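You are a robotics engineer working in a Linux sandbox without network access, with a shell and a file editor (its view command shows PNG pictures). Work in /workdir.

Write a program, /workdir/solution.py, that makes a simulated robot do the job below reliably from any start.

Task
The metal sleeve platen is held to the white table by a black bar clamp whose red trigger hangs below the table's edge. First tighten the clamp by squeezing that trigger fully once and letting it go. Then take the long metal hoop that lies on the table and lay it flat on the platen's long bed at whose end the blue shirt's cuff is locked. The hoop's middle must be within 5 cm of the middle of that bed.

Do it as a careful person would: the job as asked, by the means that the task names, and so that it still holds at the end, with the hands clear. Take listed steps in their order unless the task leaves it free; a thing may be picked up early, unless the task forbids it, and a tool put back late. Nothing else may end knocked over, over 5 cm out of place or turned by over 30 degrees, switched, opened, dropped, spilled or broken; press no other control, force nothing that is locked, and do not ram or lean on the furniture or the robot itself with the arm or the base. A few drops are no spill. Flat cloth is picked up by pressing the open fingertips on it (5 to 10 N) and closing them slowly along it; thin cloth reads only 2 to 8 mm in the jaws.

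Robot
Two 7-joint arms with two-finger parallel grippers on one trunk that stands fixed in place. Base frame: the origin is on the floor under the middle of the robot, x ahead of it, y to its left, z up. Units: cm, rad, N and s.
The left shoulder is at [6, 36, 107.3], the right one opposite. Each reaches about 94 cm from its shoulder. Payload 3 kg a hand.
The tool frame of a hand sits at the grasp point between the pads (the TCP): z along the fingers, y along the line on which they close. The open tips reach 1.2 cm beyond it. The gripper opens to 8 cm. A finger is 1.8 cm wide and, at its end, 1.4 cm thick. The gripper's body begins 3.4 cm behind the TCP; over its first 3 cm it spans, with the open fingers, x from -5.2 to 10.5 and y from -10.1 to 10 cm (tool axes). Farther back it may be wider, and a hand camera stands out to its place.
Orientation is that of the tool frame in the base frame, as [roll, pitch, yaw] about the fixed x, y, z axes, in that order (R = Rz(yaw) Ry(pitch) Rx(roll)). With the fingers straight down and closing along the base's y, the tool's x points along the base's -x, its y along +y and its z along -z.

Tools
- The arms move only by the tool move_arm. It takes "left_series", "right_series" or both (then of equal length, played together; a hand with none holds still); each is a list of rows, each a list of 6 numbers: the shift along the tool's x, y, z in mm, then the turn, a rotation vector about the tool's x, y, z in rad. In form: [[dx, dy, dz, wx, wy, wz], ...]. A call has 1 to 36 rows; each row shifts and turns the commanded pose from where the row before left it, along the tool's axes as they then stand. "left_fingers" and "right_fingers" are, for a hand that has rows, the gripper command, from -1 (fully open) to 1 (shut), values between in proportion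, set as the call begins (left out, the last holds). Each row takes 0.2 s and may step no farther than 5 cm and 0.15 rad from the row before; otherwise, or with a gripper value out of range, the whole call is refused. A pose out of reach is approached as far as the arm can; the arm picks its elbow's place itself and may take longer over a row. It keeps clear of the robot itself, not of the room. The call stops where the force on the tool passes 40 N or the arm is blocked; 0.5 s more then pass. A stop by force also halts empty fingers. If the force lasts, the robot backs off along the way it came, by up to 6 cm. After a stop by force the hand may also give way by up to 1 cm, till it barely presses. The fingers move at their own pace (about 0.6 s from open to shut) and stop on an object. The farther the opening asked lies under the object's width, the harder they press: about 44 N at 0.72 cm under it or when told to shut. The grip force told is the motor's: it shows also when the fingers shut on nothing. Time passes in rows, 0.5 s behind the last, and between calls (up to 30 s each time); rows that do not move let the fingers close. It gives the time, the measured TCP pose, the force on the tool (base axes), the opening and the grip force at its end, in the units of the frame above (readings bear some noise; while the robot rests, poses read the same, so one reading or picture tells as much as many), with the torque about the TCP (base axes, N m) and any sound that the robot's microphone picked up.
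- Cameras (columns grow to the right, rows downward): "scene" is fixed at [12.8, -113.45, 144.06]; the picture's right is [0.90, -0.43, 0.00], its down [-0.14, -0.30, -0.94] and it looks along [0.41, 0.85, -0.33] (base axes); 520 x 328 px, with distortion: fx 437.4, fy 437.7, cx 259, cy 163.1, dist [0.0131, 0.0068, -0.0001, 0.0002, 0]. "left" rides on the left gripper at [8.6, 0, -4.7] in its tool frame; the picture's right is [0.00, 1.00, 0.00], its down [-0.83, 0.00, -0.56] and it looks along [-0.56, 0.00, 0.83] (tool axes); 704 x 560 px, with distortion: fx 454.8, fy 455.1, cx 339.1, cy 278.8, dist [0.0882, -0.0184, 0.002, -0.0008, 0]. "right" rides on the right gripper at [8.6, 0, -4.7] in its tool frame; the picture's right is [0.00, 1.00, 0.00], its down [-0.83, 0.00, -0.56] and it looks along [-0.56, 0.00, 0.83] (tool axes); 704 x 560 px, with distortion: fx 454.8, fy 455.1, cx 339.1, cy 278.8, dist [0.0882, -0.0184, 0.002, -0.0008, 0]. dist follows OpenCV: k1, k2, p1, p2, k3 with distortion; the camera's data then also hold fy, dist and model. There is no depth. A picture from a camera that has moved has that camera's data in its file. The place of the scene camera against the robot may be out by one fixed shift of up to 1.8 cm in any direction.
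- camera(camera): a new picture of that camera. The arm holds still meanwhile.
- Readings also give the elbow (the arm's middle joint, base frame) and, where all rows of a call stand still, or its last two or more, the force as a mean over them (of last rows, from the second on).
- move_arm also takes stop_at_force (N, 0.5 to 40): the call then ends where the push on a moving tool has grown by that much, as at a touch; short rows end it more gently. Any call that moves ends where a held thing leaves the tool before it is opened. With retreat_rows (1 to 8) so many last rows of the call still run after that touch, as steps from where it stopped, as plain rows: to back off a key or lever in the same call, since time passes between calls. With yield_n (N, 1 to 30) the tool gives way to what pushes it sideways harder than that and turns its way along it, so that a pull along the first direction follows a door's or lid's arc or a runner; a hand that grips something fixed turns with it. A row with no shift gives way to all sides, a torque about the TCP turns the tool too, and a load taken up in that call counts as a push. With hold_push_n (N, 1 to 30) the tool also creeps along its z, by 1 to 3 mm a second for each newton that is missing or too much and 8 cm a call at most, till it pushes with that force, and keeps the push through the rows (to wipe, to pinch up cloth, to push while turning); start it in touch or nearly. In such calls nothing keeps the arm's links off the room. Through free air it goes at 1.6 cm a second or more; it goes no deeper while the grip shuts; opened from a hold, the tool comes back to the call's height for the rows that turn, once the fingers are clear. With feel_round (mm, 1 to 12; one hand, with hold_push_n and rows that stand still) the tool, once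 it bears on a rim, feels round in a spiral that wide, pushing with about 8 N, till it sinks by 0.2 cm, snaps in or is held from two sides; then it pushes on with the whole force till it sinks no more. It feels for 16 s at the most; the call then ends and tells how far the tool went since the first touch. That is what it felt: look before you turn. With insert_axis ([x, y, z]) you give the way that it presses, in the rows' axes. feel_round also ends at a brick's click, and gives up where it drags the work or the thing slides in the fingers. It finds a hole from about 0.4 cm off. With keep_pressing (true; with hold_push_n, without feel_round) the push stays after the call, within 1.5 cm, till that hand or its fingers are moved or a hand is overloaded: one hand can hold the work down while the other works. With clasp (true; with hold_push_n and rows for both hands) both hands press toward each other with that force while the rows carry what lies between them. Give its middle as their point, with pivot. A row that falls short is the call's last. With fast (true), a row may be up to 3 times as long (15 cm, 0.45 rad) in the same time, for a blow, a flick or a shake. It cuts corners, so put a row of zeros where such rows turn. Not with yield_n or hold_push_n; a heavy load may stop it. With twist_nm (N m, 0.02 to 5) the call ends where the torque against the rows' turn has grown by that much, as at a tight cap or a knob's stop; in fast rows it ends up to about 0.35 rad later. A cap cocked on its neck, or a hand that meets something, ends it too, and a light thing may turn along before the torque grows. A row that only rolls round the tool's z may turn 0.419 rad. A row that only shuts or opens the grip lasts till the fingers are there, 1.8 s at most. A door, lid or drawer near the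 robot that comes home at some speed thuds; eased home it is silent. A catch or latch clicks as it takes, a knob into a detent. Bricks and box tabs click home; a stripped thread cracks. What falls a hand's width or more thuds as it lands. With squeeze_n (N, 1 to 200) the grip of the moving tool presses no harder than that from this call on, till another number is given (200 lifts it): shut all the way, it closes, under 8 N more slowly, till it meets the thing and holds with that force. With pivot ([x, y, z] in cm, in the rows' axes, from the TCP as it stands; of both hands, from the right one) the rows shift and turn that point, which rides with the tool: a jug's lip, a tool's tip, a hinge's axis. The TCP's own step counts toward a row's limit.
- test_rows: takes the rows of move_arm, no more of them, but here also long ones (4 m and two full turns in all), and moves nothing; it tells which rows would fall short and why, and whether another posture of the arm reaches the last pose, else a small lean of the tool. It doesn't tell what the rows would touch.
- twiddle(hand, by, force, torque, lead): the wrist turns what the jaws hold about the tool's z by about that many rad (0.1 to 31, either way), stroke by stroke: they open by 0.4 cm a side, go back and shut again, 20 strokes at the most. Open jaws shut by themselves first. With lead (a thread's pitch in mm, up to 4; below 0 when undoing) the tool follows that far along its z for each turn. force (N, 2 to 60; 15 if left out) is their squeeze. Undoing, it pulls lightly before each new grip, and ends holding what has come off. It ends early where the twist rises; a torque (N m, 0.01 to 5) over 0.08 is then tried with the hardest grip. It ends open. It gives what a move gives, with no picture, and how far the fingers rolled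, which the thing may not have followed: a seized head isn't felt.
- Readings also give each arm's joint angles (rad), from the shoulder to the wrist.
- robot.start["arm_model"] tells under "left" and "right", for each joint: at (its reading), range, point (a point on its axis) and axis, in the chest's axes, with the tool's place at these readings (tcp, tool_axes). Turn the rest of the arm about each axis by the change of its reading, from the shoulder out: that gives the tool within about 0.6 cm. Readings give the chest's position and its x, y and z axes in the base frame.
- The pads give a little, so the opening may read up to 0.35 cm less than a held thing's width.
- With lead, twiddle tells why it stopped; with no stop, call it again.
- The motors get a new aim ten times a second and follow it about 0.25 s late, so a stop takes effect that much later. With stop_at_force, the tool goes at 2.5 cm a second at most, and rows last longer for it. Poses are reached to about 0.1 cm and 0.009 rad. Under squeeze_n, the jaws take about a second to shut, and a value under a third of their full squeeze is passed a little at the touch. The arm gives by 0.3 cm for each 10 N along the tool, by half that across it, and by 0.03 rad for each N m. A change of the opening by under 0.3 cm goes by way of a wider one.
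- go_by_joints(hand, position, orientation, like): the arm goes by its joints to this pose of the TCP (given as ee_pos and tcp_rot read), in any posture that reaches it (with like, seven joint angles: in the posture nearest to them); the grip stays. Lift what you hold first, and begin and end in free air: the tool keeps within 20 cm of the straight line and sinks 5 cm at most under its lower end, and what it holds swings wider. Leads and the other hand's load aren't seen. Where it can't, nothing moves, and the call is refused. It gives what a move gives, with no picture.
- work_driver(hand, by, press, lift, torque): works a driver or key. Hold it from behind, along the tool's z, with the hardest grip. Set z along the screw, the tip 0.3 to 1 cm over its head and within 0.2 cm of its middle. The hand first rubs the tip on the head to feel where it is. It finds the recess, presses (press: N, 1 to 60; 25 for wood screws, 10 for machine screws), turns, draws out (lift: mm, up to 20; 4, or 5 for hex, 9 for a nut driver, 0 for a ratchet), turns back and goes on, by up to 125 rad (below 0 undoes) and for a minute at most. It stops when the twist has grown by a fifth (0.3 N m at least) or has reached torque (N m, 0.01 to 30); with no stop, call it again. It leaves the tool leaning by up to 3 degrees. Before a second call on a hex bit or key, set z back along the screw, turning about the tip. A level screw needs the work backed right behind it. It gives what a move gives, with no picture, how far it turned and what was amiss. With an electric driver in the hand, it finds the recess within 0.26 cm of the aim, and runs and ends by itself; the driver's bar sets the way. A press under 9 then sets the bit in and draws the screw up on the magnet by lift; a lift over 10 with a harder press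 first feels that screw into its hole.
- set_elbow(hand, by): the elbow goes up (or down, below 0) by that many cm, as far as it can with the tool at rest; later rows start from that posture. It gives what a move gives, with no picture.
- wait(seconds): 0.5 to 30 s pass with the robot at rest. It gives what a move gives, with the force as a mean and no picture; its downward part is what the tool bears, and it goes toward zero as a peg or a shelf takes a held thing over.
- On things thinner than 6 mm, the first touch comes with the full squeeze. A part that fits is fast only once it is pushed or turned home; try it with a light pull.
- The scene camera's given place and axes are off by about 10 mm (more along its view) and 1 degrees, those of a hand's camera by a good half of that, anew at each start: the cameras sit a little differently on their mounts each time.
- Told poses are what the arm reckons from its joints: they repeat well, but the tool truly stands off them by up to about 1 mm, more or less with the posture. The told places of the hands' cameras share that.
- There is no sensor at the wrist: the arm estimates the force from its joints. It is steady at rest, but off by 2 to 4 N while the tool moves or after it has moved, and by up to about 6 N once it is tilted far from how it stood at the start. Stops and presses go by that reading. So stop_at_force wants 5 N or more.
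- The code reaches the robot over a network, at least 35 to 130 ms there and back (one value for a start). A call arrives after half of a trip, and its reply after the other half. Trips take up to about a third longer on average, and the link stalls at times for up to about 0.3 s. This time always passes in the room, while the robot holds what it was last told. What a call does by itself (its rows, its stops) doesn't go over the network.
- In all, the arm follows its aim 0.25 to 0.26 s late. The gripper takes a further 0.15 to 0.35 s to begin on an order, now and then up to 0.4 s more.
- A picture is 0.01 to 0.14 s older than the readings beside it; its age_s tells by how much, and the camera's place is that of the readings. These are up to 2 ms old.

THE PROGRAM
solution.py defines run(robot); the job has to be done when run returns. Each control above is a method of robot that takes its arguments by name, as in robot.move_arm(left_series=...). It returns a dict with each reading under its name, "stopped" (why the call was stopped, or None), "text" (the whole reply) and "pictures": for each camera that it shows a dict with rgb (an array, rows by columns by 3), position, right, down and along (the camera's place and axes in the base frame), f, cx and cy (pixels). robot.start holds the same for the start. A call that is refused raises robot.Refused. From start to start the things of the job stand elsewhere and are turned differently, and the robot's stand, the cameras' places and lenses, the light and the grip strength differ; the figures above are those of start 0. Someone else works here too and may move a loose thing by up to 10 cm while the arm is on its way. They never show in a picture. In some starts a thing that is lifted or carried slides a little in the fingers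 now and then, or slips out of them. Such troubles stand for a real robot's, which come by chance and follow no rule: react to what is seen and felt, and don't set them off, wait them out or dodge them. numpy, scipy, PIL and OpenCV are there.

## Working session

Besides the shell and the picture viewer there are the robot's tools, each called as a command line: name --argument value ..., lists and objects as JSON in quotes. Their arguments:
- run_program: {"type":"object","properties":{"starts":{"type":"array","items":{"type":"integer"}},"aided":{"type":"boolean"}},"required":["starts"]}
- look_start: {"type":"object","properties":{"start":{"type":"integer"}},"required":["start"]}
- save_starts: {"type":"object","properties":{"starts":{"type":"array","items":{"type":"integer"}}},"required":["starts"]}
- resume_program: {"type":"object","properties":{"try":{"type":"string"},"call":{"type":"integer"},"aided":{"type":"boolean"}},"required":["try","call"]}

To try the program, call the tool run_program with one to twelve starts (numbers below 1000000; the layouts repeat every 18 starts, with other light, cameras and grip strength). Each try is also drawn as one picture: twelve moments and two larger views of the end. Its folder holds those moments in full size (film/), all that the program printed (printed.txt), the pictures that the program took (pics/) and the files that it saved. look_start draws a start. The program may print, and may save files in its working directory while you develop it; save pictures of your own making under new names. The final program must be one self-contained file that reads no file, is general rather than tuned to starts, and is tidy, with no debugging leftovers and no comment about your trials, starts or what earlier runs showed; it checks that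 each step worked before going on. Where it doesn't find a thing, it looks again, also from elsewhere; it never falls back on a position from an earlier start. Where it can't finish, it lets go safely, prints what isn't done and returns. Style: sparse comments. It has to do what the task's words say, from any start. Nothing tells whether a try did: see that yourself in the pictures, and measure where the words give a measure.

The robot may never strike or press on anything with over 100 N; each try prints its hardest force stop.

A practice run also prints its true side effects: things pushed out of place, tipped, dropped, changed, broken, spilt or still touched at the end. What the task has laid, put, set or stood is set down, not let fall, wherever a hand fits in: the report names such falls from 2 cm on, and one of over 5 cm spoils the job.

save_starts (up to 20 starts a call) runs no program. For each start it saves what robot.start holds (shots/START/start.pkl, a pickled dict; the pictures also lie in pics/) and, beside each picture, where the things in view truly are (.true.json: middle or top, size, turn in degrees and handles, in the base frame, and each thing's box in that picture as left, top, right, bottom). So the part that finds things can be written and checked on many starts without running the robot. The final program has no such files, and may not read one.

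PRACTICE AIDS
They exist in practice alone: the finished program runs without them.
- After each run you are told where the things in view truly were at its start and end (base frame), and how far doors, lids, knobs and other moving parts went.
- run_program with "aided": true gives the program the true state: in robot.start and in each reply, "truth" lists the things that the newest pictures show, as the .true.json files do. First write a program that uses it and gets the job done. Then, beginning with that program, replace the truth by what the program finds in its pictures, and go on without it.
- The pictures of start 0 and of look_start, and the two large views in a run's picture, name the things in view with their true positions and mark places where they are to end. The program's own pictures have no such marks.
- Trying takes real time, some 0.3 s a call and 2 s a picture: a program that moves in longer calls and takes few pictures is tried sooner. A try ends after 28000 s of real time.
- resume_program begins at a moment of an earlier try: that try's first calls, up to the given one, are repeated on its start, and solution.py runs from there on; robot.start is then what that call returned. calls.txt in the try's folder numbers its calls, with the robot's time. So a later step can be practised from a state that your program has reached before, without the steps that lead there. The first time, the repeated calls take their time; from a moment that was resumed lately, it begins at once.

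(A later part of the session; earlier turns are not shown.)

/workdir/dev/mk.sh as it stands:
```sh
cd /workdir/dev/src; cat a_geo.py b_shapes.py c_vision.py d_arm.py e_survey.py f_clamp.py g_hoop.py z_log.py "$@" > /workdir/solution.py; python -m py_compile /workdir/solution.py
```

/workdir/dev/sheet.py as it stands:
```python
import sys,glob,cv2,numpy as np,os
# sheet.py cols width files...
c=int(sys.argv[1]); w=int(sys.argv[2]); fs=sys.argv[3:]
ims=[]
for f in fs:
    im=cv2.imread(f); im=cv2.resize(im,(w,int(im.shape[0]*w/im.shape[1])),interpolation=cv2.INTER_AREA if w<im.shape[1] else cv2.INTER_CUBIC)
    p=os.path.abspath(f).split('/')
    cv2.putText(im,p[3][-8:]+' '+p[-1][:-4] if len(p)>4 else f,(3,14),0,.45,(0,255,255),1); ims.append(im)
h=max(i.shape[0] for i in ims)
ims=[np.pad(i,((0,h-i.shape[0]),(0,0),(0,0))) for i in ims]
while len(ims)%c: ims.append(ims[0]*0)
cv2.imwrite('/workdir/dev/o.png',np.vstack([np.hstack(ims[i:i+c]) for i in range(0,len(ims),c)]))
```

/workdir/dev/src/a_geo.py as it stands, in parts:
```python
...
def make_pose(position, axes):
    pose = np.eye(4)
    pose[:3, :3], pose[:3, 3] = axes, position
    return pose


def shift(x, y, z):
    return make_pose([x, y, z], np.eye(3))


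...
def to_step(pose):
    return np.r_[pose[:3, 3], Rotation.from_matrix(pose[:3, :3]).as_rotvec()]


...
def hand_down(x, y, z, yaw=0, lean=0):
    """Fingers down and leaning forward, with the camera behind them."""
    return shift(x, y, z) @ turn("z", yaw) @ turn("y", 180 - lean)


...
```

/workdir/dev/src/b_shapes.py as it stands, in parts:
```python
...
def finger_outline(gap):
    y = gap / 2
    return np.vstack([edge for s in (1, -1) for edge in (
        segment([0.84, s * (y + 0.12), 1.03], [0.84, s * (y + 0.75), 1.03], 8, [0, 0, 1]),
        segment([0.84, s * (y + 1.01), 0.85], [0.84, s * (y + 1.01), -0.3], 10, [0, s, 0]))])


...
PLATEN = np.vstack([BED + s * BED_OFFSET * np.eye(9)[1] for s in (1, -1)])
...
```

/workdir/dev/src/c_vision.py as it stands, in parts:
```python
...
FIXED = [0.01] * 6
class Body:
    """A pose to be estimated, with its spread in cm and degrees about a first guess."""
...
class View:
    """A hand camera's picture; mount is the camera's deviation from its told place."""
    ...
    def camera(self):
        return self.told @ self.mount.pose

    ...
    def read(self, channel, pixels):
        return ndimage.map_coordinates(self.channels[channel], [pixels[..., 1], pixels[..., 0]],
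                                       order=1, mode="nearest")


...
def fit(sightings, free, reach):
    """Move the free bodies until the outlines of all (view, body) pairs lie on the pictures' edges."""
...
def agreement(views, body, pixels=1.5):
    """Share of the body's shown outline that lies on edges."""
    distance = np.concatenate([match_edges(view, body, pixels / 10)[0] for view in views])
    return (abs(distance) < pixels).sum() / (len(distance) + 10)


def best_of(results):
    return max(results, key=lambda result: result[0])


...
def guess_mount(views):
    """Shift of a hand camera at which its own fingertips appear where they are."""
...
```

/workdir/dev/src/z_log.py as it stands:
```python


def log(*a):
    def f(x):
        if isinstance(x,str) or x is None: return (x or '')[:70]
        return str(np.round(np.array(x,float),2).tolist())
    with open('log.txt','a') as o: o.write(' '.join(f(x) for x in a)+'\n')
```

```bash
cd /workdir/runs && ls 021_start101/pics | head -80; cat 021_start101/pics/000_left.json; head -30 021_start101/calls.txt | cut -c1-250; cat ../dev/off2.py; cat ../dev/ov.py; cat ../dev/src/y_rec.py
```

```text
000_left.json
000_left.png
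000_right.json
000_right.png
000_scene.json
000_scene.png
002_left.json
002_left.png
004_right.json
004_right.png
008_right.json
008_right.png
010_right.json
010_right.png
013_right.json
013_right.png
017_left.json
017_left.png
019_left.json
019_left.png
022_left.json
022_left.png
024_left.json
024_left.png
027_right.json
027_right.png
031_right.json
031_right.png
033_right.json
033_right.png
036_right.json
036_right.png
039_left.json
039_left.png
042_left.json
042_left.png
044_left.json
044_left.png
049_left.json
049_left.png
053_left.json
053_left.png
077_left.json
077_left.png
079_left.json
079_left.png
087_right.json
087_right.png
088_left.json
088_left.png
091_right.json
091_right.png
098_left.json
098_left.png
101_left.json
101_left.png
108_right.json
108_right.png
109_left.json
109_left.png
{"position": [40.83, 25.43, 122.91], "right": [-0.0035, 1.0, -0.0024], "down": [0.8282, 0.0042, 0.5604], "along": [0.5604, -0.0, -0.8282], "f": 454.8, "cx": 339.1, "cy": 278.8, "fy": 455.1, "dist": [0.0882, -0.0184, 0.002, -0.0008, 0], "model": "radial", "age_s": 0.11}1 2.0 s move_arm
2 2.1 s camera
3 4.2 s move_arm
4 4.3 s camera
5 7.4 s move_arm
6 9.5 s move_arm
7 9.6 s camera
8 12.4 s move_arm
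9 12.4 s camera
10 14.6 s move_arm
11 14.6 s camera
12 16.5 s move_arm
13 18.7 s move_arm
14 18.7 s camera
15 22.9 s move_arm
16 23.0 s camera
17 25.9 s move_arm
18 26.0 s camera
19 30.3 s move_arm
20 30.3 s camera
21 33.5 s move_arm
22 33.5 s camera
23 37.7 s move_arm
24 40.0 s move_arm
25 40.1 s camera
26 42.9 s move_arm
27 42.9 s camera
28 45.1 s move_arm
29 45.2 s camera
30 47.0 s move_arm
from off import *
def one(d):
    T,M,vs=load(d); t=time.time(); o=[d[-8:]]
    P=shift(*T['first sleeve bed']['top'])@shift(0,20,0); C=shift(*T['clamp trigger']['pivot']); h=T['sleeve hoop']; H=shift(*h['centre'][:2],90)@turn('z',h['yaw'])
    S=fingers(vs,M)
    first=[v for v in vs if v.tag in 'sa']; top=[v for v in vs if v.tag in 'sab']
    sc,pose=max([search_plane(first,PLATEN,shift(75,15,z),35,range(-18,19,3),.6) for z in range(86,110,2)],key=lambda r:r[0])
    pl=Body(pose,[5,5,5,.03,.03,5],PLATEN); S+=[(v,pl) for v in top]
    fit(S,[pl,*M.values()],1.2)
    ends=PLATEN[abs(PLATEN[:,6])>.5]
    sc,pl.pose=search_plane(top,ends,pl.pose,10,[0]); o+=[round(sc,2)]
    fit(S,[pl,*M.values()],1.); o+=[err(pl.pose,P),round(agreement(top,pl),2)]
    core=np.array([[x,0,z] for p in(HANDLE,TRIGGER) for a,b in((0,1),(3,2)) for x,z in np.linspace(p[a],p[b],3)])
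    def vote(vs,pose,size,step):
        a=np.arange(-size,size+.01,step); cand=grid(a,a,a).reshape(-1,1,3)
        sh=colour_share(vs,'red',moved(pose,cand+core)); o.append(round(sh.max(),2)); return pose@shift(*cand[sh>=sh.max()*.97,0].mean(0))
    c0=vote(top,pl.pose@shift(-20,0,-27),15,1)
    cl=Body(c0,[3,3,3,.2,.2,2],clamp_outline,'not red',True); o+=['\n  clamp',err(c0,C)[:3]]
    cs=[]
    for v in vs:
        if v.tag=='c':
            cs.append(v)
            if len(cs)<3: cl.pose=vote(top+3*cs,cl.pose,4,.4); o+=[err(cl.pose,C)[:3]]; fit([(v,cl) for v in top+cs],[cl],1.2)
            fit(S+[(v,cl) for v in top+cs],[cl,M['left']],.6); o+=[err(cl.pose,C)[[0,1,2,5]],round(agreement([v],cl),2)]
    hv=[v for v in vs if v.tag=='h']
    sc,pose=search_plane(hv[:1],HOOP,pl.pose@shift(10,-55,-BED_HEIGHT),30,range(0,360,2)); o+=['\n  hoop',round(sc,2)]
    hp=Body(pose,[2,2,.1,.3,.1,3],HOOP)
    for i in(1,2,3):
        fit([(v,hp) for v in hv[:i]],[hp],.5); o+=[err(hp.pose,H)[[0,1,2,5]],round(agreement(hv[i-1:i],hp),2)]
    o+=[round(time.time()-t,1)]
    return ' '.join(str(x).replace('array','') for x in o)
if __name__=='__main__':
    from multiprocessing import Pool
    for s in Pool(2).map(one,sorted(glob.glob('../runs/016_*'))): print(s)
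from off import *
def loadrec(d):
    o=[]
    for h,tag,lens,tool,gap,m,T in pickle.load(open(d+'/rec.pkl','rb')):
        v=View(lens,Body(m,[1]*6),tool,gap); v.h=h; v.tag=tag; v.T=T; o.append(v)
    return o
def crop(v,pose,outline,centre,half=45,z=5):
    c=v.project(moved(pose,np.array([centre])))[0][0].round().astype(int)
    im=np.pad(v.lens['rgb'][:,:,::-1],((300,300),(300,300),(0,0)))[c[1]-half+300:c[1]+half+300,c[0]-half+300:c[0]+half+300]
    im=cv2.resize(im,None,fx=z,fy=z,interpolation=cv2.INTER_CUBIC)
    for p in v.project(moved(pose,outline[:,:3]))[0]: cv2.circle(im,tuple(int(x) for x in (p-c+half+.5)*z),1,(0,0,255),-1)
    return im
def tpose(v):
    h=v.T['sleeve hoop']; return shift(*h['centre'][:2],90)@turn('z',h['yaw'])
if __name__=='__main__':
    rows=[]
    for s in(2,34,24):
        V=loadrec(f'../runs/018_start{s}'); H=tpose(V[0])
        rows.append(np.hstack([crop(v,H,HOOP,c,hf,z) for v,hf,z in((V[0],64,3),(V[1],48,4)) for c in([27,0,0],[-27,0,0])]))
    cv2.imwrite('o.png',np.vstack(rows))


import pickle
_run=run; REC=[]; _view=Arm.view
def view(self, reply=None):
    reply = reply or self.robot.camera(camera=self.hand)
    v=_view(self,reply); t=reply.get('truth') or []
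    if isinstance(t,dict): t=t.get('things',t)
    import sys; f=sys._getframe(1); names=[]
    while f: names.append(f.f_code.co_name); f=f.f_back
    tag=[n for n in names if n in('find_hoop','take_hoop','hoop_in_hand')]
    if tag: REC.append((self.hand,tag[0],v.lens,v.tool,v.gap,v.mount.pose,{a['name']:a for a in t}))
    return v
Arm.view=view
def run(robot):
    try: _run(robot)
    finally: pickle.dump(REC,open('rec.pkl','wb'))
```

save_starts --starts '[29,34,100,101,102,103,104,105,106,107,109,111]'

```text
shots/29: start.pkl, pics/000_scene.true.json, pics/000_right.true.json, pics/000_left.true.json
shots/34: start.pkl, pics/000_scene.true.json, pics/000_right.true.json, pics/000_left.true.json
shots/100: start.pkl, pics/000_scene.true.json, pics/000_right.true.json, pics/000_left.true.json
shots/101: start.pkl, pics/000_scene.true.json, pics/000_right.true.json, pics/000_left.true.json
shots/102: start.pkl, pics/000_scene.true.json, pics/000_right.true.json, pics/000_left.true.json
shots/103: start.pkl, pics/000_scene.true.json, pics/000_right.true.json, pics/000_left.true.json
shots/104: start.pkl, pics/000_scene.true.json, pics/000_right.true.json, pics/000_left.true.json
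shots/105: start.pkl, pics/000_scene.true.json, pics/000_right.true.json, pics/000_left.true.json
shots/106: start.pkl, pics/000_scene.true.json, pics/000_right.true.json, pics/000_left.true.json
shots/107: start.pkl, pics/000_scene.true.json, pics/000_right.true.json, pics/000_left.true.json
shots/109: start.pkl, pics/000_scene.true.json, pics/000_right.true.json, pics/000_left.true.json
shots/111: start.pkl, pics/000_scene.true.json, pics/000_right.true.json, pics/000_left.true.json
```

```bash
cd /workdir/dev && python sheet.py 4 470 ../runs/021_start101/pics/{000,004,008,010,013}_right.png ../runs/021_start101/pics/{000,002,017,019,022,049,053}_left.png; cat off.py | head -40; nproc
```

```text
import sys,glob,pickle,time
for f in('a_geo','b_shapes','c_vision'): exec(open(f'/workdir/dev/src/{f}.py').read())
np.set_printoptions(precision=2,suppress=True,linewidth=200)
def err(a,b): s=to_step(inv(b)@a); return s*[1,1,1,57.3,57.3,57.3]
def load(d):
    T,V=pickle.load(open(d+'/views.pkl','rb'))
    M={h:Body(np.eye(4),[.7,.7,.9,.6,.6,.6]) for h in('left','right')}; vs=[]
    for h,tag,lens,tool,gap in V:
        v=View(lens,M[h],tool,gap); v.h=h; v.tag=tag; vs.append(v)
    return T,M,vs
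def fingers(vs,M):
    S=[]
    for h in M:
        w=[v for v in vs if v.h==h and v.tag in 'sab']; M[h].pose=guess_mount(w[:2]); k=inv(w[0].told)@w[0].tool
        S+=[(v,Body(v.told@k,[1]*6,finger_outline(8),signed=True)) for v in w[:2]]
    return S
def one(d):
    T,M,vs=load(d); t=time.time(); o=[d[-8:]]
    P=shift(*T['first sleeve bed']['top'])@shift(0,20,0); C=shift(*T['clamp trigger']['pivot']); h=T['sleeve hoop']; H=shift(*h['centre'][:2],90)@turn('z',h['yaw'])
    S=fingers(vs,M); g={h:M[h].pose[:3,3].copy() for h in M}
    first=[v for v in vs if v.tag in 'sa']
    rs=[search_plane(first,PLATEN,shift(75,15,z),35,range(-18,19,3),.6) for z in range(86,110,2)]
    sc,pose=max(rs,key=lambda r:r[0]); o+=['platen',np.array([r[0] for r in rs]),err(pose,P)]
    pl=Body(pose,[5,5,5,.05,.05,5],PLATEN); S+=[(v,pl) for v in first]
    fit(S,[pl,*M.values()],1.2); o+=['\n  ',err(pl.pose,P),round(agreement(first,pl),2)]
    S+=[(v,pl) for v in vs if v.tag=='b']; fit(S,[pl,*M.values()],1.); o+=[err(pl.pose,P),np.array([agreement([v],pl) for v in vs if v.tag in 'sab'])]
    o+=['\n  mount']+[(g[h],err(M[h].pose,np.eye(4))) for h in M]+[np.array([agreement([v],b) for v,b in S[:4]])]
    top=[v for v in vs if v.tag in 'sab']
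    core=np.array([[x,0,z] for p in(HANDLE,TRIGGER) for x,z in np.linspace(np.mean(p[::3],0),np.mean(p[1:3],0),5)[1:]])
    cand=grid(np.arange(-36,-5),np.arange(-14,15),np.arange(-40,-14)).reshape(-1,1,3)
    sh=colour_share(top,'red',moved(pl.pose,cand+core)); c0=pl.pose@shift(*cand[sh>sh.max()*.93,0].mean(0))
    cl=Body(c0,[3,3,3,.2,.2,2],clamp_outline,'not red',True); o+=['\n  clamp',round(sh.max(),2),err(c0,C)[:3]]
    CS=[(v,cl) for v in top]; fit(CS,[cl],1.2); o+=[err(cl.pose,C)]
    for v in vs:
        if v.tag=='c':
            CS.append((v,cl)); fit(S+CS,[cl,M['left']],.6); o+=[err(cl.pose,C)[[0,1,2,5]],round(agreement([v],cl),2)]
    o+=['\n  blue',colour_share(top,'blue',moved(pl.pose,grid(np.arange(21,31),np.arange(-3,4),[1]).reshape(-1,3)+[[[0,-20,0]],[[0,20,0]]]))]
    hv=[v for v in vs if v.tag=='h']
    sc,pose=search_plane(hv[:1],HOOP,pl.pose@shift(10,-55,-BED_HEIGHT),30,range(0,360,2)); o+=['hoop',round(sc,2),err(pose,H)[[0,1,5]]]
    hp=Body(pose,[2,2,.1,.3,.1,3],HOOP)
2
```

View /workdir/dev/o.png

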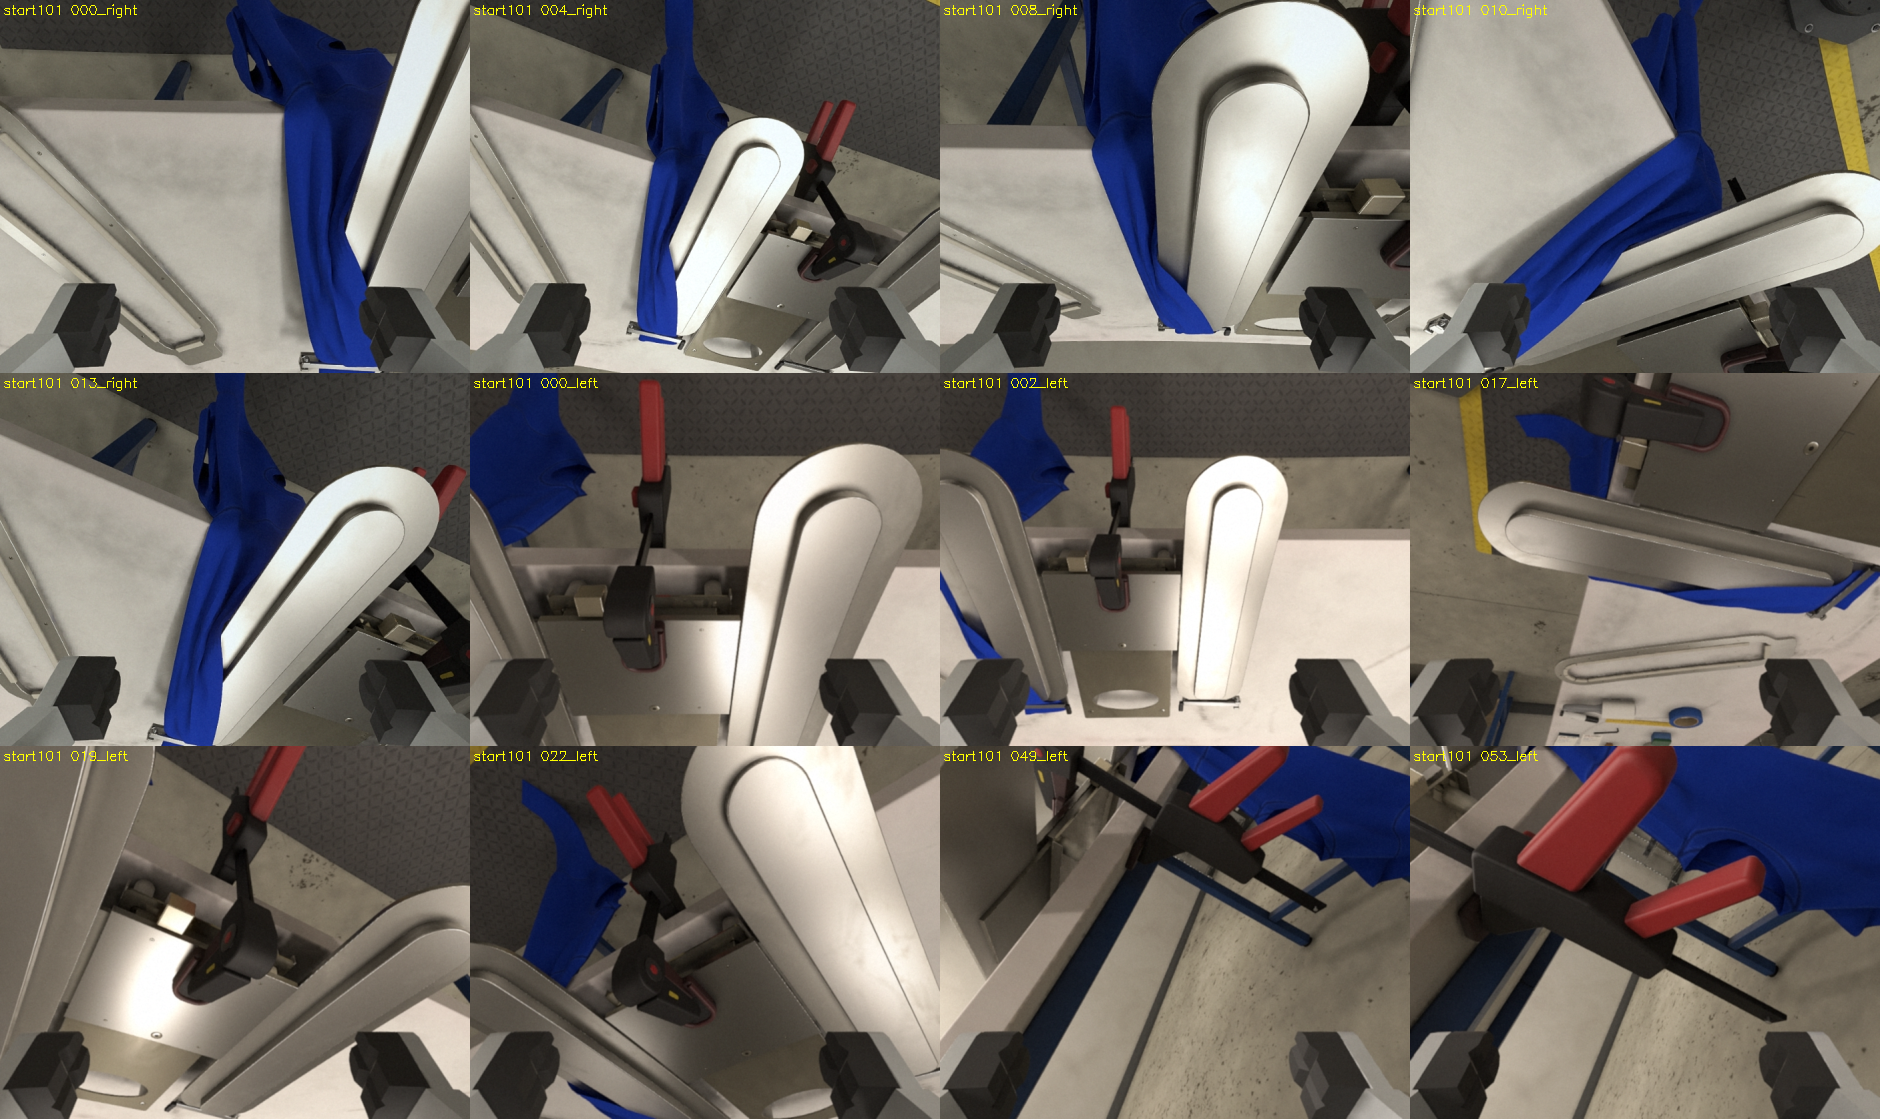

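```bash
cd /workdir/dev && cat > rp.py <<'E'
import sys,glob,pickle,time,json,re,os
os.environ['OMP_NUM_THREADS']='1'; os.environ['OPENBLAS_NUM_THREADS']='1'
for f in('a_geo','b_shapes','c_vision'): exec(open(f'/workdir/dev/src/{f}.py').read())
np.set_printoptions(precision=2,suppress=True,linewidth=220)
def err(a,b=np.eye(4)): s=to_step(inv(b)@a); return s*[1,1,1,57.3,57.3,57.3]
def told(p):
    u,_,v=np.linalg.svd(np.c_[p['right'],p['down'],p['along']]); return make_pose(p['position'],u@v)
def load(d):
    s=d.split('start')[-1]; st=pickle.load(open(f'/workdir/shots/{s}/start.pkl','rb'))
    M={h:Body(np.eye(4),[.7,.7,.9,.6,.6,.6]) for h in('left','right')}; K={}
    for h in M: K[h]=inv(told(st['pictures'][h]))@make_pose(st[h+'_ee_pos'],Rotation.from_euler('xyz',st[h+'_tcp_rot']).as_matrix())
    T={}
    for f in glob.glob(f'/workdir/shots/{s}/pics/*.true.json'):
        t=json.load(open(f)); t=t.get('things',t) if isinstance(t,dict) else t
        T.update({a['name']:a for a in t})
    vs=[]
    for f in sorted(glob.glob(d+'/pics/*.png')):
        h=f.split('_')[-1][:-4]
        if h=='scene': continue
        p=json.load(open(f[:-3]+'json')); p['rgb']=cv2.imread(f)[:,:,::-1]
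        v=View(p,M[h],told(p)@K[h],8.); v.h=h; v.name=f.split('/')[-1][:-4]; vs.append(v)
    return T,M,vs
def one(d):
    T,M,vs=load(d); o=[d[-8:]]
    P=shift(*T['first sleeve bed']['top'])@shift(0,20,0)
    for h in M:
        w=[v for v in vs[:10] if v.h==h]; g2=guess_mount(w[:2]); g5=guess_mount(w)
        res=[]
        for g in g2,g5,np.eye(4):
            M[h].pose=g; pl=Body(P,FIXED,PLATEN)
            S=[(v,pl) for v in w]+[(v,Body(v.tool,FIXED,finger_outline(8),signed=True)) for v in w]
            for r in 1.4,.8: fit(S,[M[h]],r)
            res.append((agreement(w,pl),M[h].pose,np.array([agreement([v],b) for v,b in S[5:]])))
        b=best_of(res); o+=['\n ',h,g2[:3,3],g5[:3,3],np.array([r[0] for r in res]),err(b[1]),b[2]]
    return ' '.join(map(str,o))
if __name__=='__main__':
    from multiprocessing import Pool
    for s in Pool(2).map(one,sorted(glob.glob('../runs/021_*'))): print(s)
E
time python rp.py
```

```text
start100 
  left [ 0.57  0.81 -0.3 ] [ 0.58  0.8  -0.37] [0.85 0.85 0.63] [ 0.65  0.85 -0.34  0.33 -0.55 -0.21] [0.78 0.78 0.78 0.78 0.78] 
  right [-0.37  0.11  0.34] [-0.37  0.11  0.39] [0.85 0.85 0.85] [-0.56  0.09  0.42 -0.26  1.02 -0.16] [0.78 0.78 0.78 0.78 0.72]
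start101 
  left [0.21 0.32 0.37] [0.21 0.32 0.37] [0.85 0.85 0.85] [ 0.03  0.25  0.31 -0.42  0.98 -0.07] [0.67 0.63 0.63 0.61 0.7 ] 
  right [-0.48  0.05 -0.44] [-0.43  0.06 -0.42] [0.8  0.8  0.61] [-0.42  0.11 -0.46  0.3  -0.44 -0.36] [0.78 0.78 0.78 0.65 0.78]
start102 
  left [-0.06  0.27  0.91] [-0.06  0.32  1.05] [0.86 0.86 0.86] [-0.18  0.25  0.99 -0.42  0.27 -0.77] [0.68 0.66 0.68 0.64 0.7 ] 
  right [-0.32 -0.53  0.63] [-0.32 -0.58  0.54] [0.85 0.85 0.6 ] [-0.3  -0.6   0.63 -0.29  0.13  0.24] [0.77 0.77 0.77 0.7  0.72]
start103 
  left [ 0.16  0.22 -0.04] [0.16 0.22 0.01] [0.82 0.82 0.82] [ 0.06  0.15 -0.01 -0.66 -0.15 -0.96] [0.78 0.78 0.78 0.78 0.78] 
  right [-0.16  0.27  0.06] [-0.16  0.27  0.06] [0.86 0.86 0.86] [-0.11  0.29 -0.03  0.33 -0.07  0.28] [0.78 0.78 0.78 0.63 0.78]
start104 
  left [ 0.3   0.11 -0.2 ] [ 0.27  0.11 -0.16] [0.86 0.86 0.59] [ 0.04  0.22 -0.29  0.73  1.31  0.08] [0.78 0.78 0.78 0.78 0.78] 
  right [-0.32 -0.05 -0.47] [-0.32 -0.05 -0.47] [0.78 0.78 0.74] [-0.22 -0.01 -0.49  0.18 -0.59 -0.21] [0.78 0.76 0.78 0.78 0.78]
start105 
  left [-0.65  0.49 -0.57] [-0.64  0.48 -0.6 ] [0.87 0.87 0.74] [-0.64  0.46 -0.64 -0.   -0.07 -0.  ] [0.78 0.78 0.78 0.78 0.78] 
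  right [ 0.21 -0.32 -0.01] [ 0.22 -0.37 -0.01] [0.8 0.8 0.8] [ 0.21 -0.33 -0.01  0.03  0.02 -0.17] [0.78 0.78 0.78 0.74 0.78]
start106 
  left [0.21 0.06 0.17] [0.21 0.1  0.26] [0.88 0.88 0.88] [ 0.11  0.08  0.19  0.03  0.45 -0.19] [0.78 0.78 0.78 0.78 0.78] 
  right [ 0.16 -0.27  0.57] [ 0.16 -0.32  0.57] [0.86 0.86 0.86] [ 0.09 -0.25  0.56  0.3   0.47 -0.01] [0.78 0.74 0.76 0.78 0.78]
start107 
  left [-0.21 -0.37  0.11] [ 0.   -0.53 -0.32] [0.6  0.87 0.87] [-0.06 -0.54 -0.28 -0.1   0.15 -0.47] [0.78 0.78 0.7  0.78 0.78] 
  right [-0.05 -0.53  0.64] [-0.05 -0.53  0.64] [0.85 0.85 0.55] [-0.08 -0.46  0.59  0.72 -0.21 -0.32] [0.77 0.77 0.74 0.77 0.77]
start109 
  left [ 0.32 -0.21 -0.15] [ 0.27 -0.21 -0.21] [0.86 0.86 0.86] [ 0.15 -0.21 -0.17 -0.12  0.74 -0.06] [0.78 0.78 0.78 0.78 0.78] 
  right [ 0.32 -0.11 -0.15] [ 0.32 -0.16 -0.22] [0.86 0.86 0.86] [ 0.19 -0.02 -0.28  0.74  0.59 -0.21] [0.78 0.78 0.78 0.74 0.78]
start111 
  left [0.   0.06 0.28] [0.   0.1  0.36] [0.84 0.84 0.84] [ 0.01  0.11  0.29  0.26 -0.39 -0.38] [0.78 0.78 0.78 0.78 0.78] 
  right [ 0.11  0.05 -0.76] [ 0.11  0.05 -0.76] [0.83 0.83 0.83] [ 0.1   0.02 -0.78 -0.04  0.08  0.19] [0.78 0.78 0.78 0.78 0.78]
_start29 
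  left [-0.69  0.21 -0.06] [-0.48  0.05 -0.53] [0.56 0.86 0.86] [-0.56  0.04 -0.51 -0.02  0.24 -0.26] [0.78 0.78 0.78 0.78 0.78] 
  right [ 0.69  0.21 -1.23] [ 0.74  0.21 -1.23] [0.8  0.8  0.28] [ 0.69  0.13 -1.16 -0.53  0.25  0.24] [0.78 0.76 0.78 0.78 0.78]
_start34 
  left [-0.16 -0.06  0.63] [-0.21 -0.1   0.59] [0.9 0.9 0.9] [-0.21 -0.06  0.61  0.16  0.01 -0.16] [0.78 0.78 0.78 0.78 0.78] 
  right [-0.05  0.21 -0.6 ] [ 0.    0.17 -0.63] [0.86 0.86 0.86] [-0.01  0.14 -0.59 -0.37 -0.14 -0.1 ] [0.78 0.78 0.78 0.72 0.78]
real	0m16.357s
user	0m30.295s
sys	0m1.360s
```

```bash
cd /workdir && tail -16 runs/021_start100/calls.txt; tail -12 runs/021_start109/calls.txt; cat dev/src/t1.py; ls runs/021_start100/pics | tail -12; cd dev; python sheet.py 2 900 $(ls ../runs/021_start100/pics/*.png | tail -2) $(ls ../runs/021_start107/pics/*.png | tail -2)
```

```text
56 86.5 s camera
57 88.3 s move_arm
58 92.0 s move_arm
59 92.8 s move_arm
60 99.4 s move_arm
61 101.8 s move_arm
62 101.9 s camera
63 106.2 s move_arm
64 106.3 s camera
65 108.4 s move_arm
66 110.2 s move_arm
67 111.6 s move_arm
68 114.0 s move_arm
69 116.2 s move_arm
70 116.3 s camera
71 116.5 s camera
61 101.2 s move_arm
62 103.7 s move_arm
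63 103.8 s camera
64 108.6 s move_arm
65 108.7 s camera
66 110.6 s move_arm
67 112.4 s move_arm
68 113.7 s move_arm
69 116.1 s move_arm
70 118.5 s move_arm
71 118.6 s camera
72 118.7 s camera

def run(robot):
    def sh(r):
        t=[x for x in r['truth'] if x['name']=='sleeve hoop']
        print(r['right_ee_pos'],r['right_force'],r['right_wrist_torque'],r['right_finger_gap'],r.get('heard') or '',(r['stopped'] or '')[50:82],[(x['centre'],x['yaw'],x['foot_top_z']) for x in t])
    Z=[[0]*6]
    def mv(dx,dy,dz):
        d=10*hand_down(0,0,0,0,18)[:3,:3].T@[dx,dy,dz]; sh(robot.move_arm(right_series=[[*d.tolist(),0,0,0]]+Z))
    mv(0,0,.4); mv(0,-.25,0); mv(0,0,-.4); mv(0,0,-.2); mv(0,0,-.2); mv(0,0,-.2); mv(0,0,.6)
    sh(robot.move_arm(right_series=Z*6,right_fingers=.625))
    sh(robot.move_arm(right_series=Z*3,right_fingers=-1))
    mv(0,0,.2)
    for i in range(4): mv(0,.15,0)
    mv(0,-.6,0)
    for i in range(3): mv(0,-.15,0)
    mv(0,.45,0)
    for i in range(3): mv(0,0,.3)
066_left.json
066_left.png
069_right.json
069_right.png
077_left.json
077_left.png
080_left.json
080_left.png
087_right.json
087_right.png
088_left.json
088_left.png
```

View /workdir/dev/o.png

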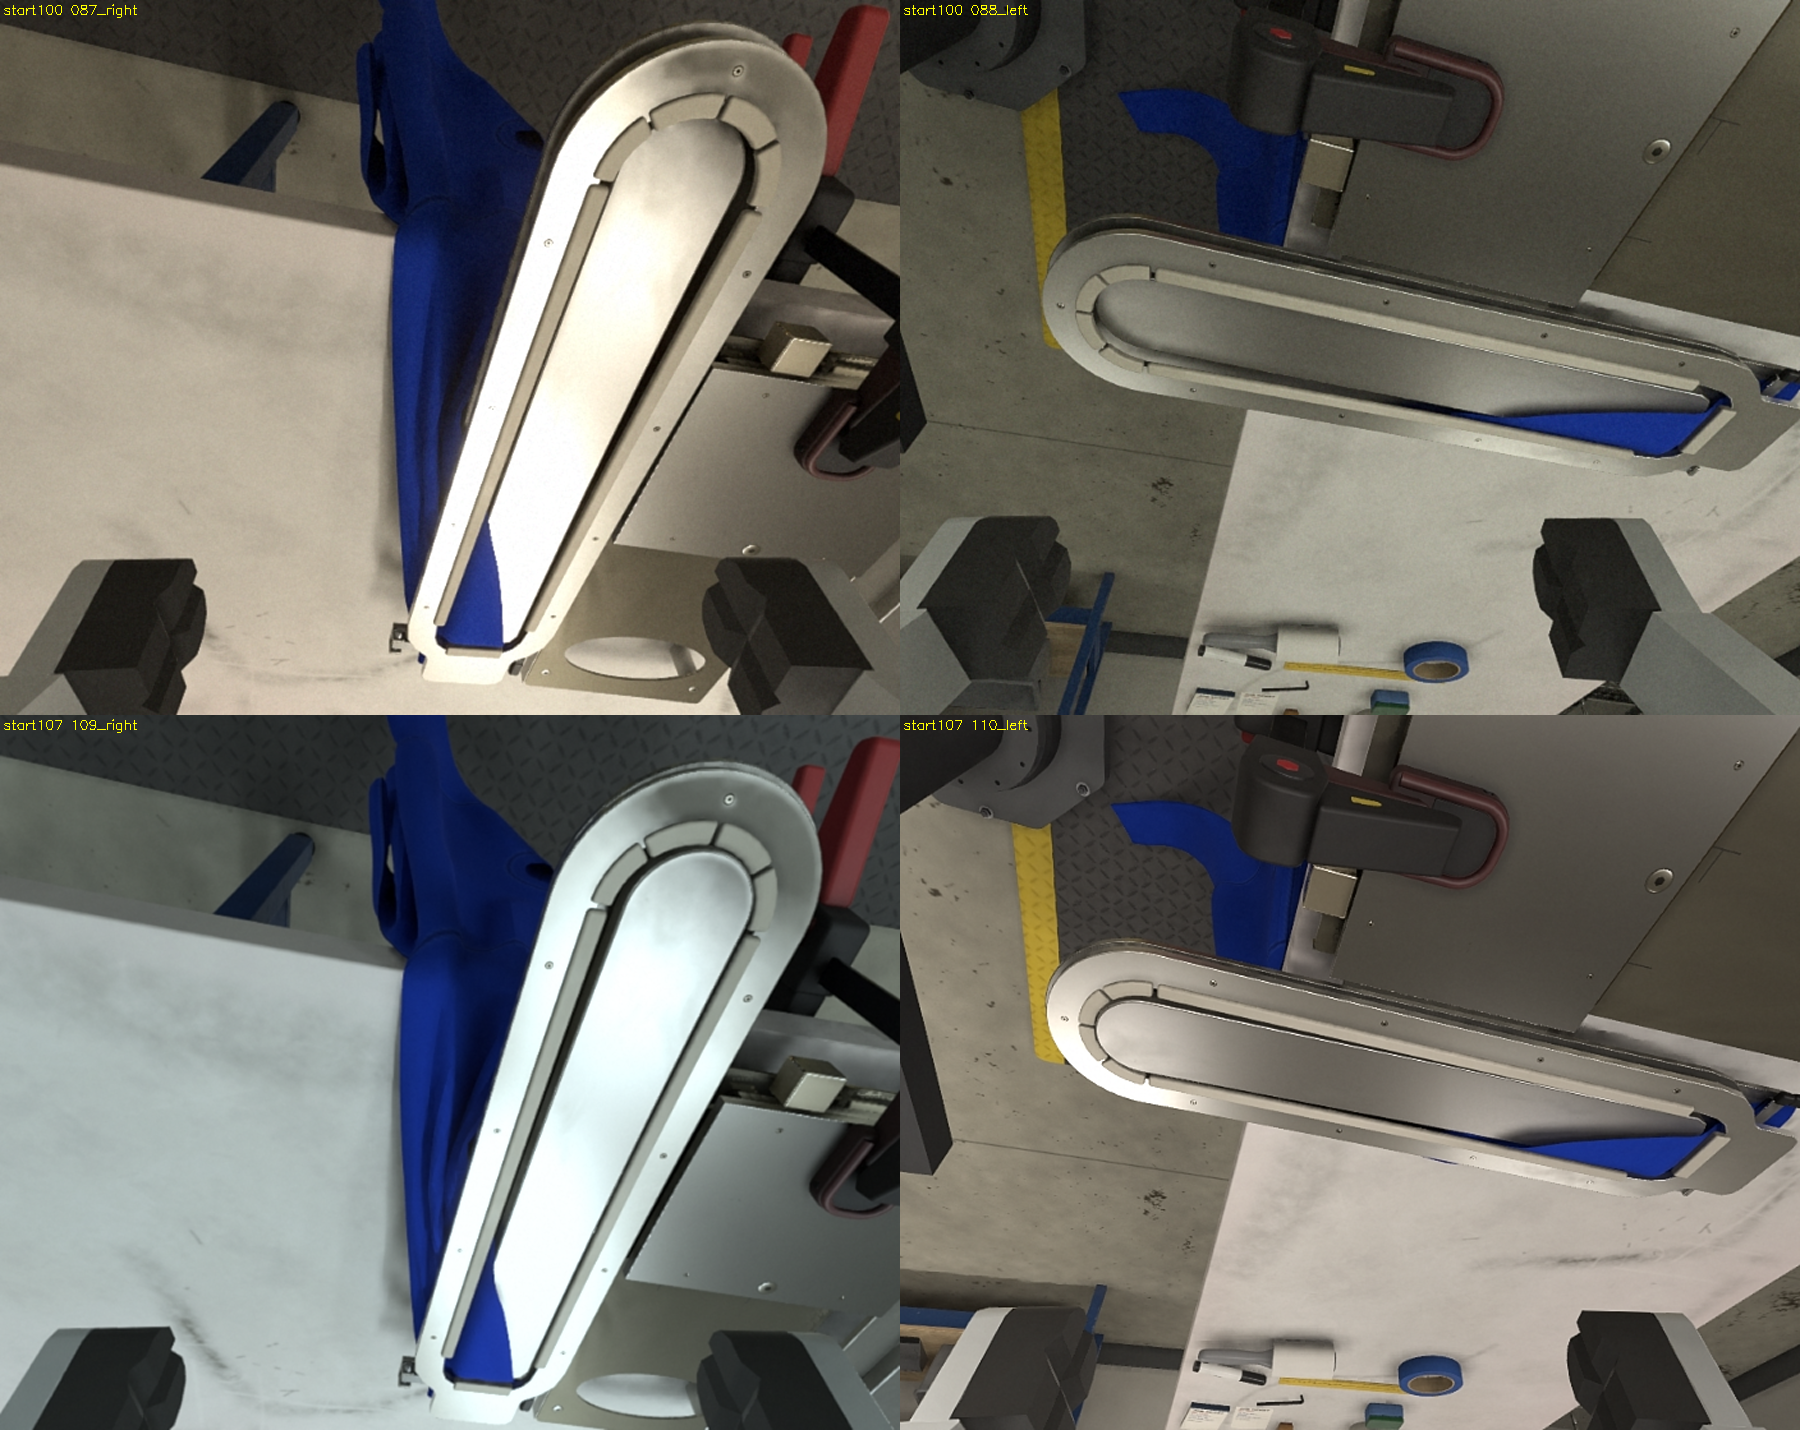

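```bash
cd /workdir/dev && cat > src/t1.py <<'E'

def run(robot):
    def sh(r,tag=''):
        t=[x for x in r['truth'] if x['name']=='sleeve hoop']
        print(tag,r['right_ee_pos'],r['right_force'],r['right_finger_gap'],r.get('heard') or '',(r['stopped'] or '')[28:],[(x['centre'],x['yaw'],x['foot_top_z']) for x in t])
    Z=[[0]*6]
    def mv(dx,dy,dz):
        d=10*hand_down(0,0,0,0,18)[:3,:3].T@[dx,dy,dz]; sh(robot.move_arm(right_series=[[*d.tolist(),0,0,0]]+Z))
    mv(0,0,.4); mv(-.8,0,0); mv(0,0,-.4)
    sh(robot.move_arm(right_series=Z*6,right_fingers=.625),'rel')
    sh(robot.camera(camera='left'))
E
sh mk.sh t1.py
```

```text
(no output)
```

resume_program --try "021_start100" --call 66 --aided true

```text
start 100: the program crashed; ended at 116 s after 5 calls; force stops 0; side effects: platen is still touched; picture: runs/023_start100/film.png
truly, at the start (base frame, cm): clamp trigger middle [53.7, 29.6, 69.1], turned to -0.0 degrees (shut 0.0, open 24.0); sleeve hoop middle [85.4, -29.8, 90.6], turned -16.0 degrees; first sleeve bed top [79.3, 9.2, 96.8], turned 0.0 degrees; bar clamp middle [67.2, 29.6, 79.1], turned 0.0 degrees; sleeve platen middle [82.3, 29.1, 94.1], turned 0.0 degrees; clamp release button middle [59.3, 27.4, 80.6], slid to -0.0 (shut 0.0, open 0.6); clamp jaw middle [60.9, 29.6, 77.4], slid to 0.05 (shut 0.0, open -10.5)
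truly, at the end (base frame, cm): clamp trigger middle [53.7, 29.6, 69.1], turned to -0.0 degrees (shut 0.0, open 24.0); sleeve hoop middle [79.0, 9.0, 98.1], turned 0.0 degrees; first sleeve bed top [79.3, 9.2, 96.8], turned 0.0 degrees; sleeve platen middle [82.3, 29.1, 94.1], turned 0.0 degrees; bar clamp middle [67.2, 29.6, 79.1], turned 0.0 degrees; first cuff lock middle [109.1, 9.8, 95.9], turned to 0.7 degrees (shut 0.0, open 100.0); clamp jaw middle [60.9, 29.6, 77.4], slid to 0.07 (shut 0.0, open -10.5)
truly, parts that move: clamp trigger turns from 0 (shut) to 24 (open) degrees: -0 at the start, -0 to 24 on the way, -0 at the end; clamp release button slides from 0 (shut) to 6 (open) mm: -0 at the start, -0 to -0 on the way, -0 at the end; clamp jaw slides from 0 (shut) to -105 (open) mm: 0.5 at the start, 0.5 to 0.7 on the way, 0.7 at the end; first cuff lock turns from 0 (shut) to 100 (open) degrees: 0.7 at the start, 0.7 to 0.7 on the way, 0.7 at the end
 [77.22, 8.97, 99.69] [2.4, -1.3, -4.7] 5.45   [([79.7, 9.0, 98.7], 0.0, [97.6, 99.8])]
 [76.46, 9.01, 99.77] [0.7, 0.3, -5.1] 5.45 click  [([78.9, 9.0, 98.8], 0.0, [98.0, 99.6])]
 [76.48, 9.04, 99.71] [2.8, 0.3, 0.2] 5.45   [([78.9, 9.0, 98.7], 0.0, [98.1, 99.4])]
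rel [76.33, 9.05, 99.67] [-2.0, 0.7, 2.7] 1.54   [([79.0, 9.0, 98.1], 0.0, [96.7, 99.4])]
Traceback (most recent call last):
  File "solution.py", line 763, in run
    sh(robot.camera(camera='left'))
    ~~^^^^^^^^^^^^^^^^^^^^^^^^^^^^^
  File "solution.py", line 757, in sh
    print(tag,r['right_ee_pos'],r['right_force'],r['right_finger_gap'],r.get('heard') or '',(r['stopped'] or '')[28:],[(x['centre'],x['yaw'],x['foot_top_z']) for x in t])
              ~^^^^^^^^^^^^^^^^
KeyError: 'right_ee_pos'
```

```bash
cd /workdir/dev && cat > src/t1.py <<'E'

def run(robot):
    def sh(r,tag=''):
        t=[x for x in r['truth'] if x['name']=='sleeve hoop']
        print(tag,r['right_ee_pos'],r['right_force'],r['right_finger_gap'],r.get('heard') or '',(r['stopped'] or '')[28:],[(x['centre'],x['yaw'],x['foot_top_z']) for x in t])
    Z=[[0]*6]
    def mv(dx,dy,dz):
        d=10*hand_down(0,0,0,0,18)[:3,:3].T@[dx,dy,dz]; sh(robot.move_arm(right_series=[[*d.tolist(),0,0,0]]+Z))
    mv(0,0,.5)
    sh(robot.move_arm(right_series=Z*6,right_fingers=.625),'rel')
E
sh mk.sh t1.py
```

```text
(no output)
```

resume_program --try "021_start100" --call 66 --aided true

```text
start 100: the program ran to its end; ended at 114 s after 2 calls; force stops 0; side effects: none; picture: runs/024_start100/film.png
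truly, at the start (base frame, cm): clamp trigger middle [53.7, 29.6, 69.1], turned to -0.0 degrees (shut 0.0, open 24.0); sleeve hoop middle [85.4, -29.8, 90.6], turned -16.0 degrees; first sleeve bed top [79.3, 9.2, 96.8], turned 0.0 degrees; bar clamp middle [67.2, 29.6, 79.1], turned 0.0 degrees; sleeve platen middle [82.3, 29.1, 94.1], turned 0.0 degrees; clamp release button middle [59.3, 27.4, 80.6], slid to -0.0 (shut 0.0, open 0.6); clamp jaw middle [60.9, 29.6, 77.4], slid to 0.05 (shut 0.0, open -10.5)
truly, at the end (base frame, cm): clamp trigger middle [53.7, 29.6, 69.1], turned to -0.0 degrees (shut 0.0, open 24.0); sleeve hoop middle [79.7, 9.1, 98.5], turned 0.0 degrees; first sleeve bed top [79.3, 9.2, 96.8], turned 0.0 degrees; sleeve platen middle [82.3, 29.1, 94.1], turned 0.0 degrees; bar clamp middle [67.2, 29.6, 79.1], turned 0.0 degrees; first cuff lock middle [109.1, 9.8, 95.9], turned to 0.8 degrees (shut 0.0, open 100.0); clamp jaw middle [60.9, 29.6, 77.4], slid to 0.07 (shut 0.0, open -10.5)
truly, parts that move: clamp trigger turns from 0 (shut) to 24 (open) degrees: -0 at the start, -0 to -0 on the way, -0 at the end; clamp release button slides from 0 (shut) to 6 (open) mm: -0 at the start, -0 to -0 on the way, -0 at the end; clamp jaw slides from 0 (shut) to -105 (open) mm: 0.5 at the start, 0.5 to 0.7 on the way, 0.7 at the end; first cuff lock turns from 0 (shut) to 100 (open) degrees: 0.7 at the start, 0.7 to 0.8 on the way, 0.8 at the end
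 [77.22, 8.97, 99.7] [2.6, -1.0, -6.2] 5.45   [([79.7, 9.0, 98.7], 0.0, [97.6, 99.8])]
rel [77.12, 8.98, 100.07] [-0.5, 0.4, 0.5] 1.54 click  [([79.7, 9.1, 98.5], 0.0, [97.1, 99.8])]
```

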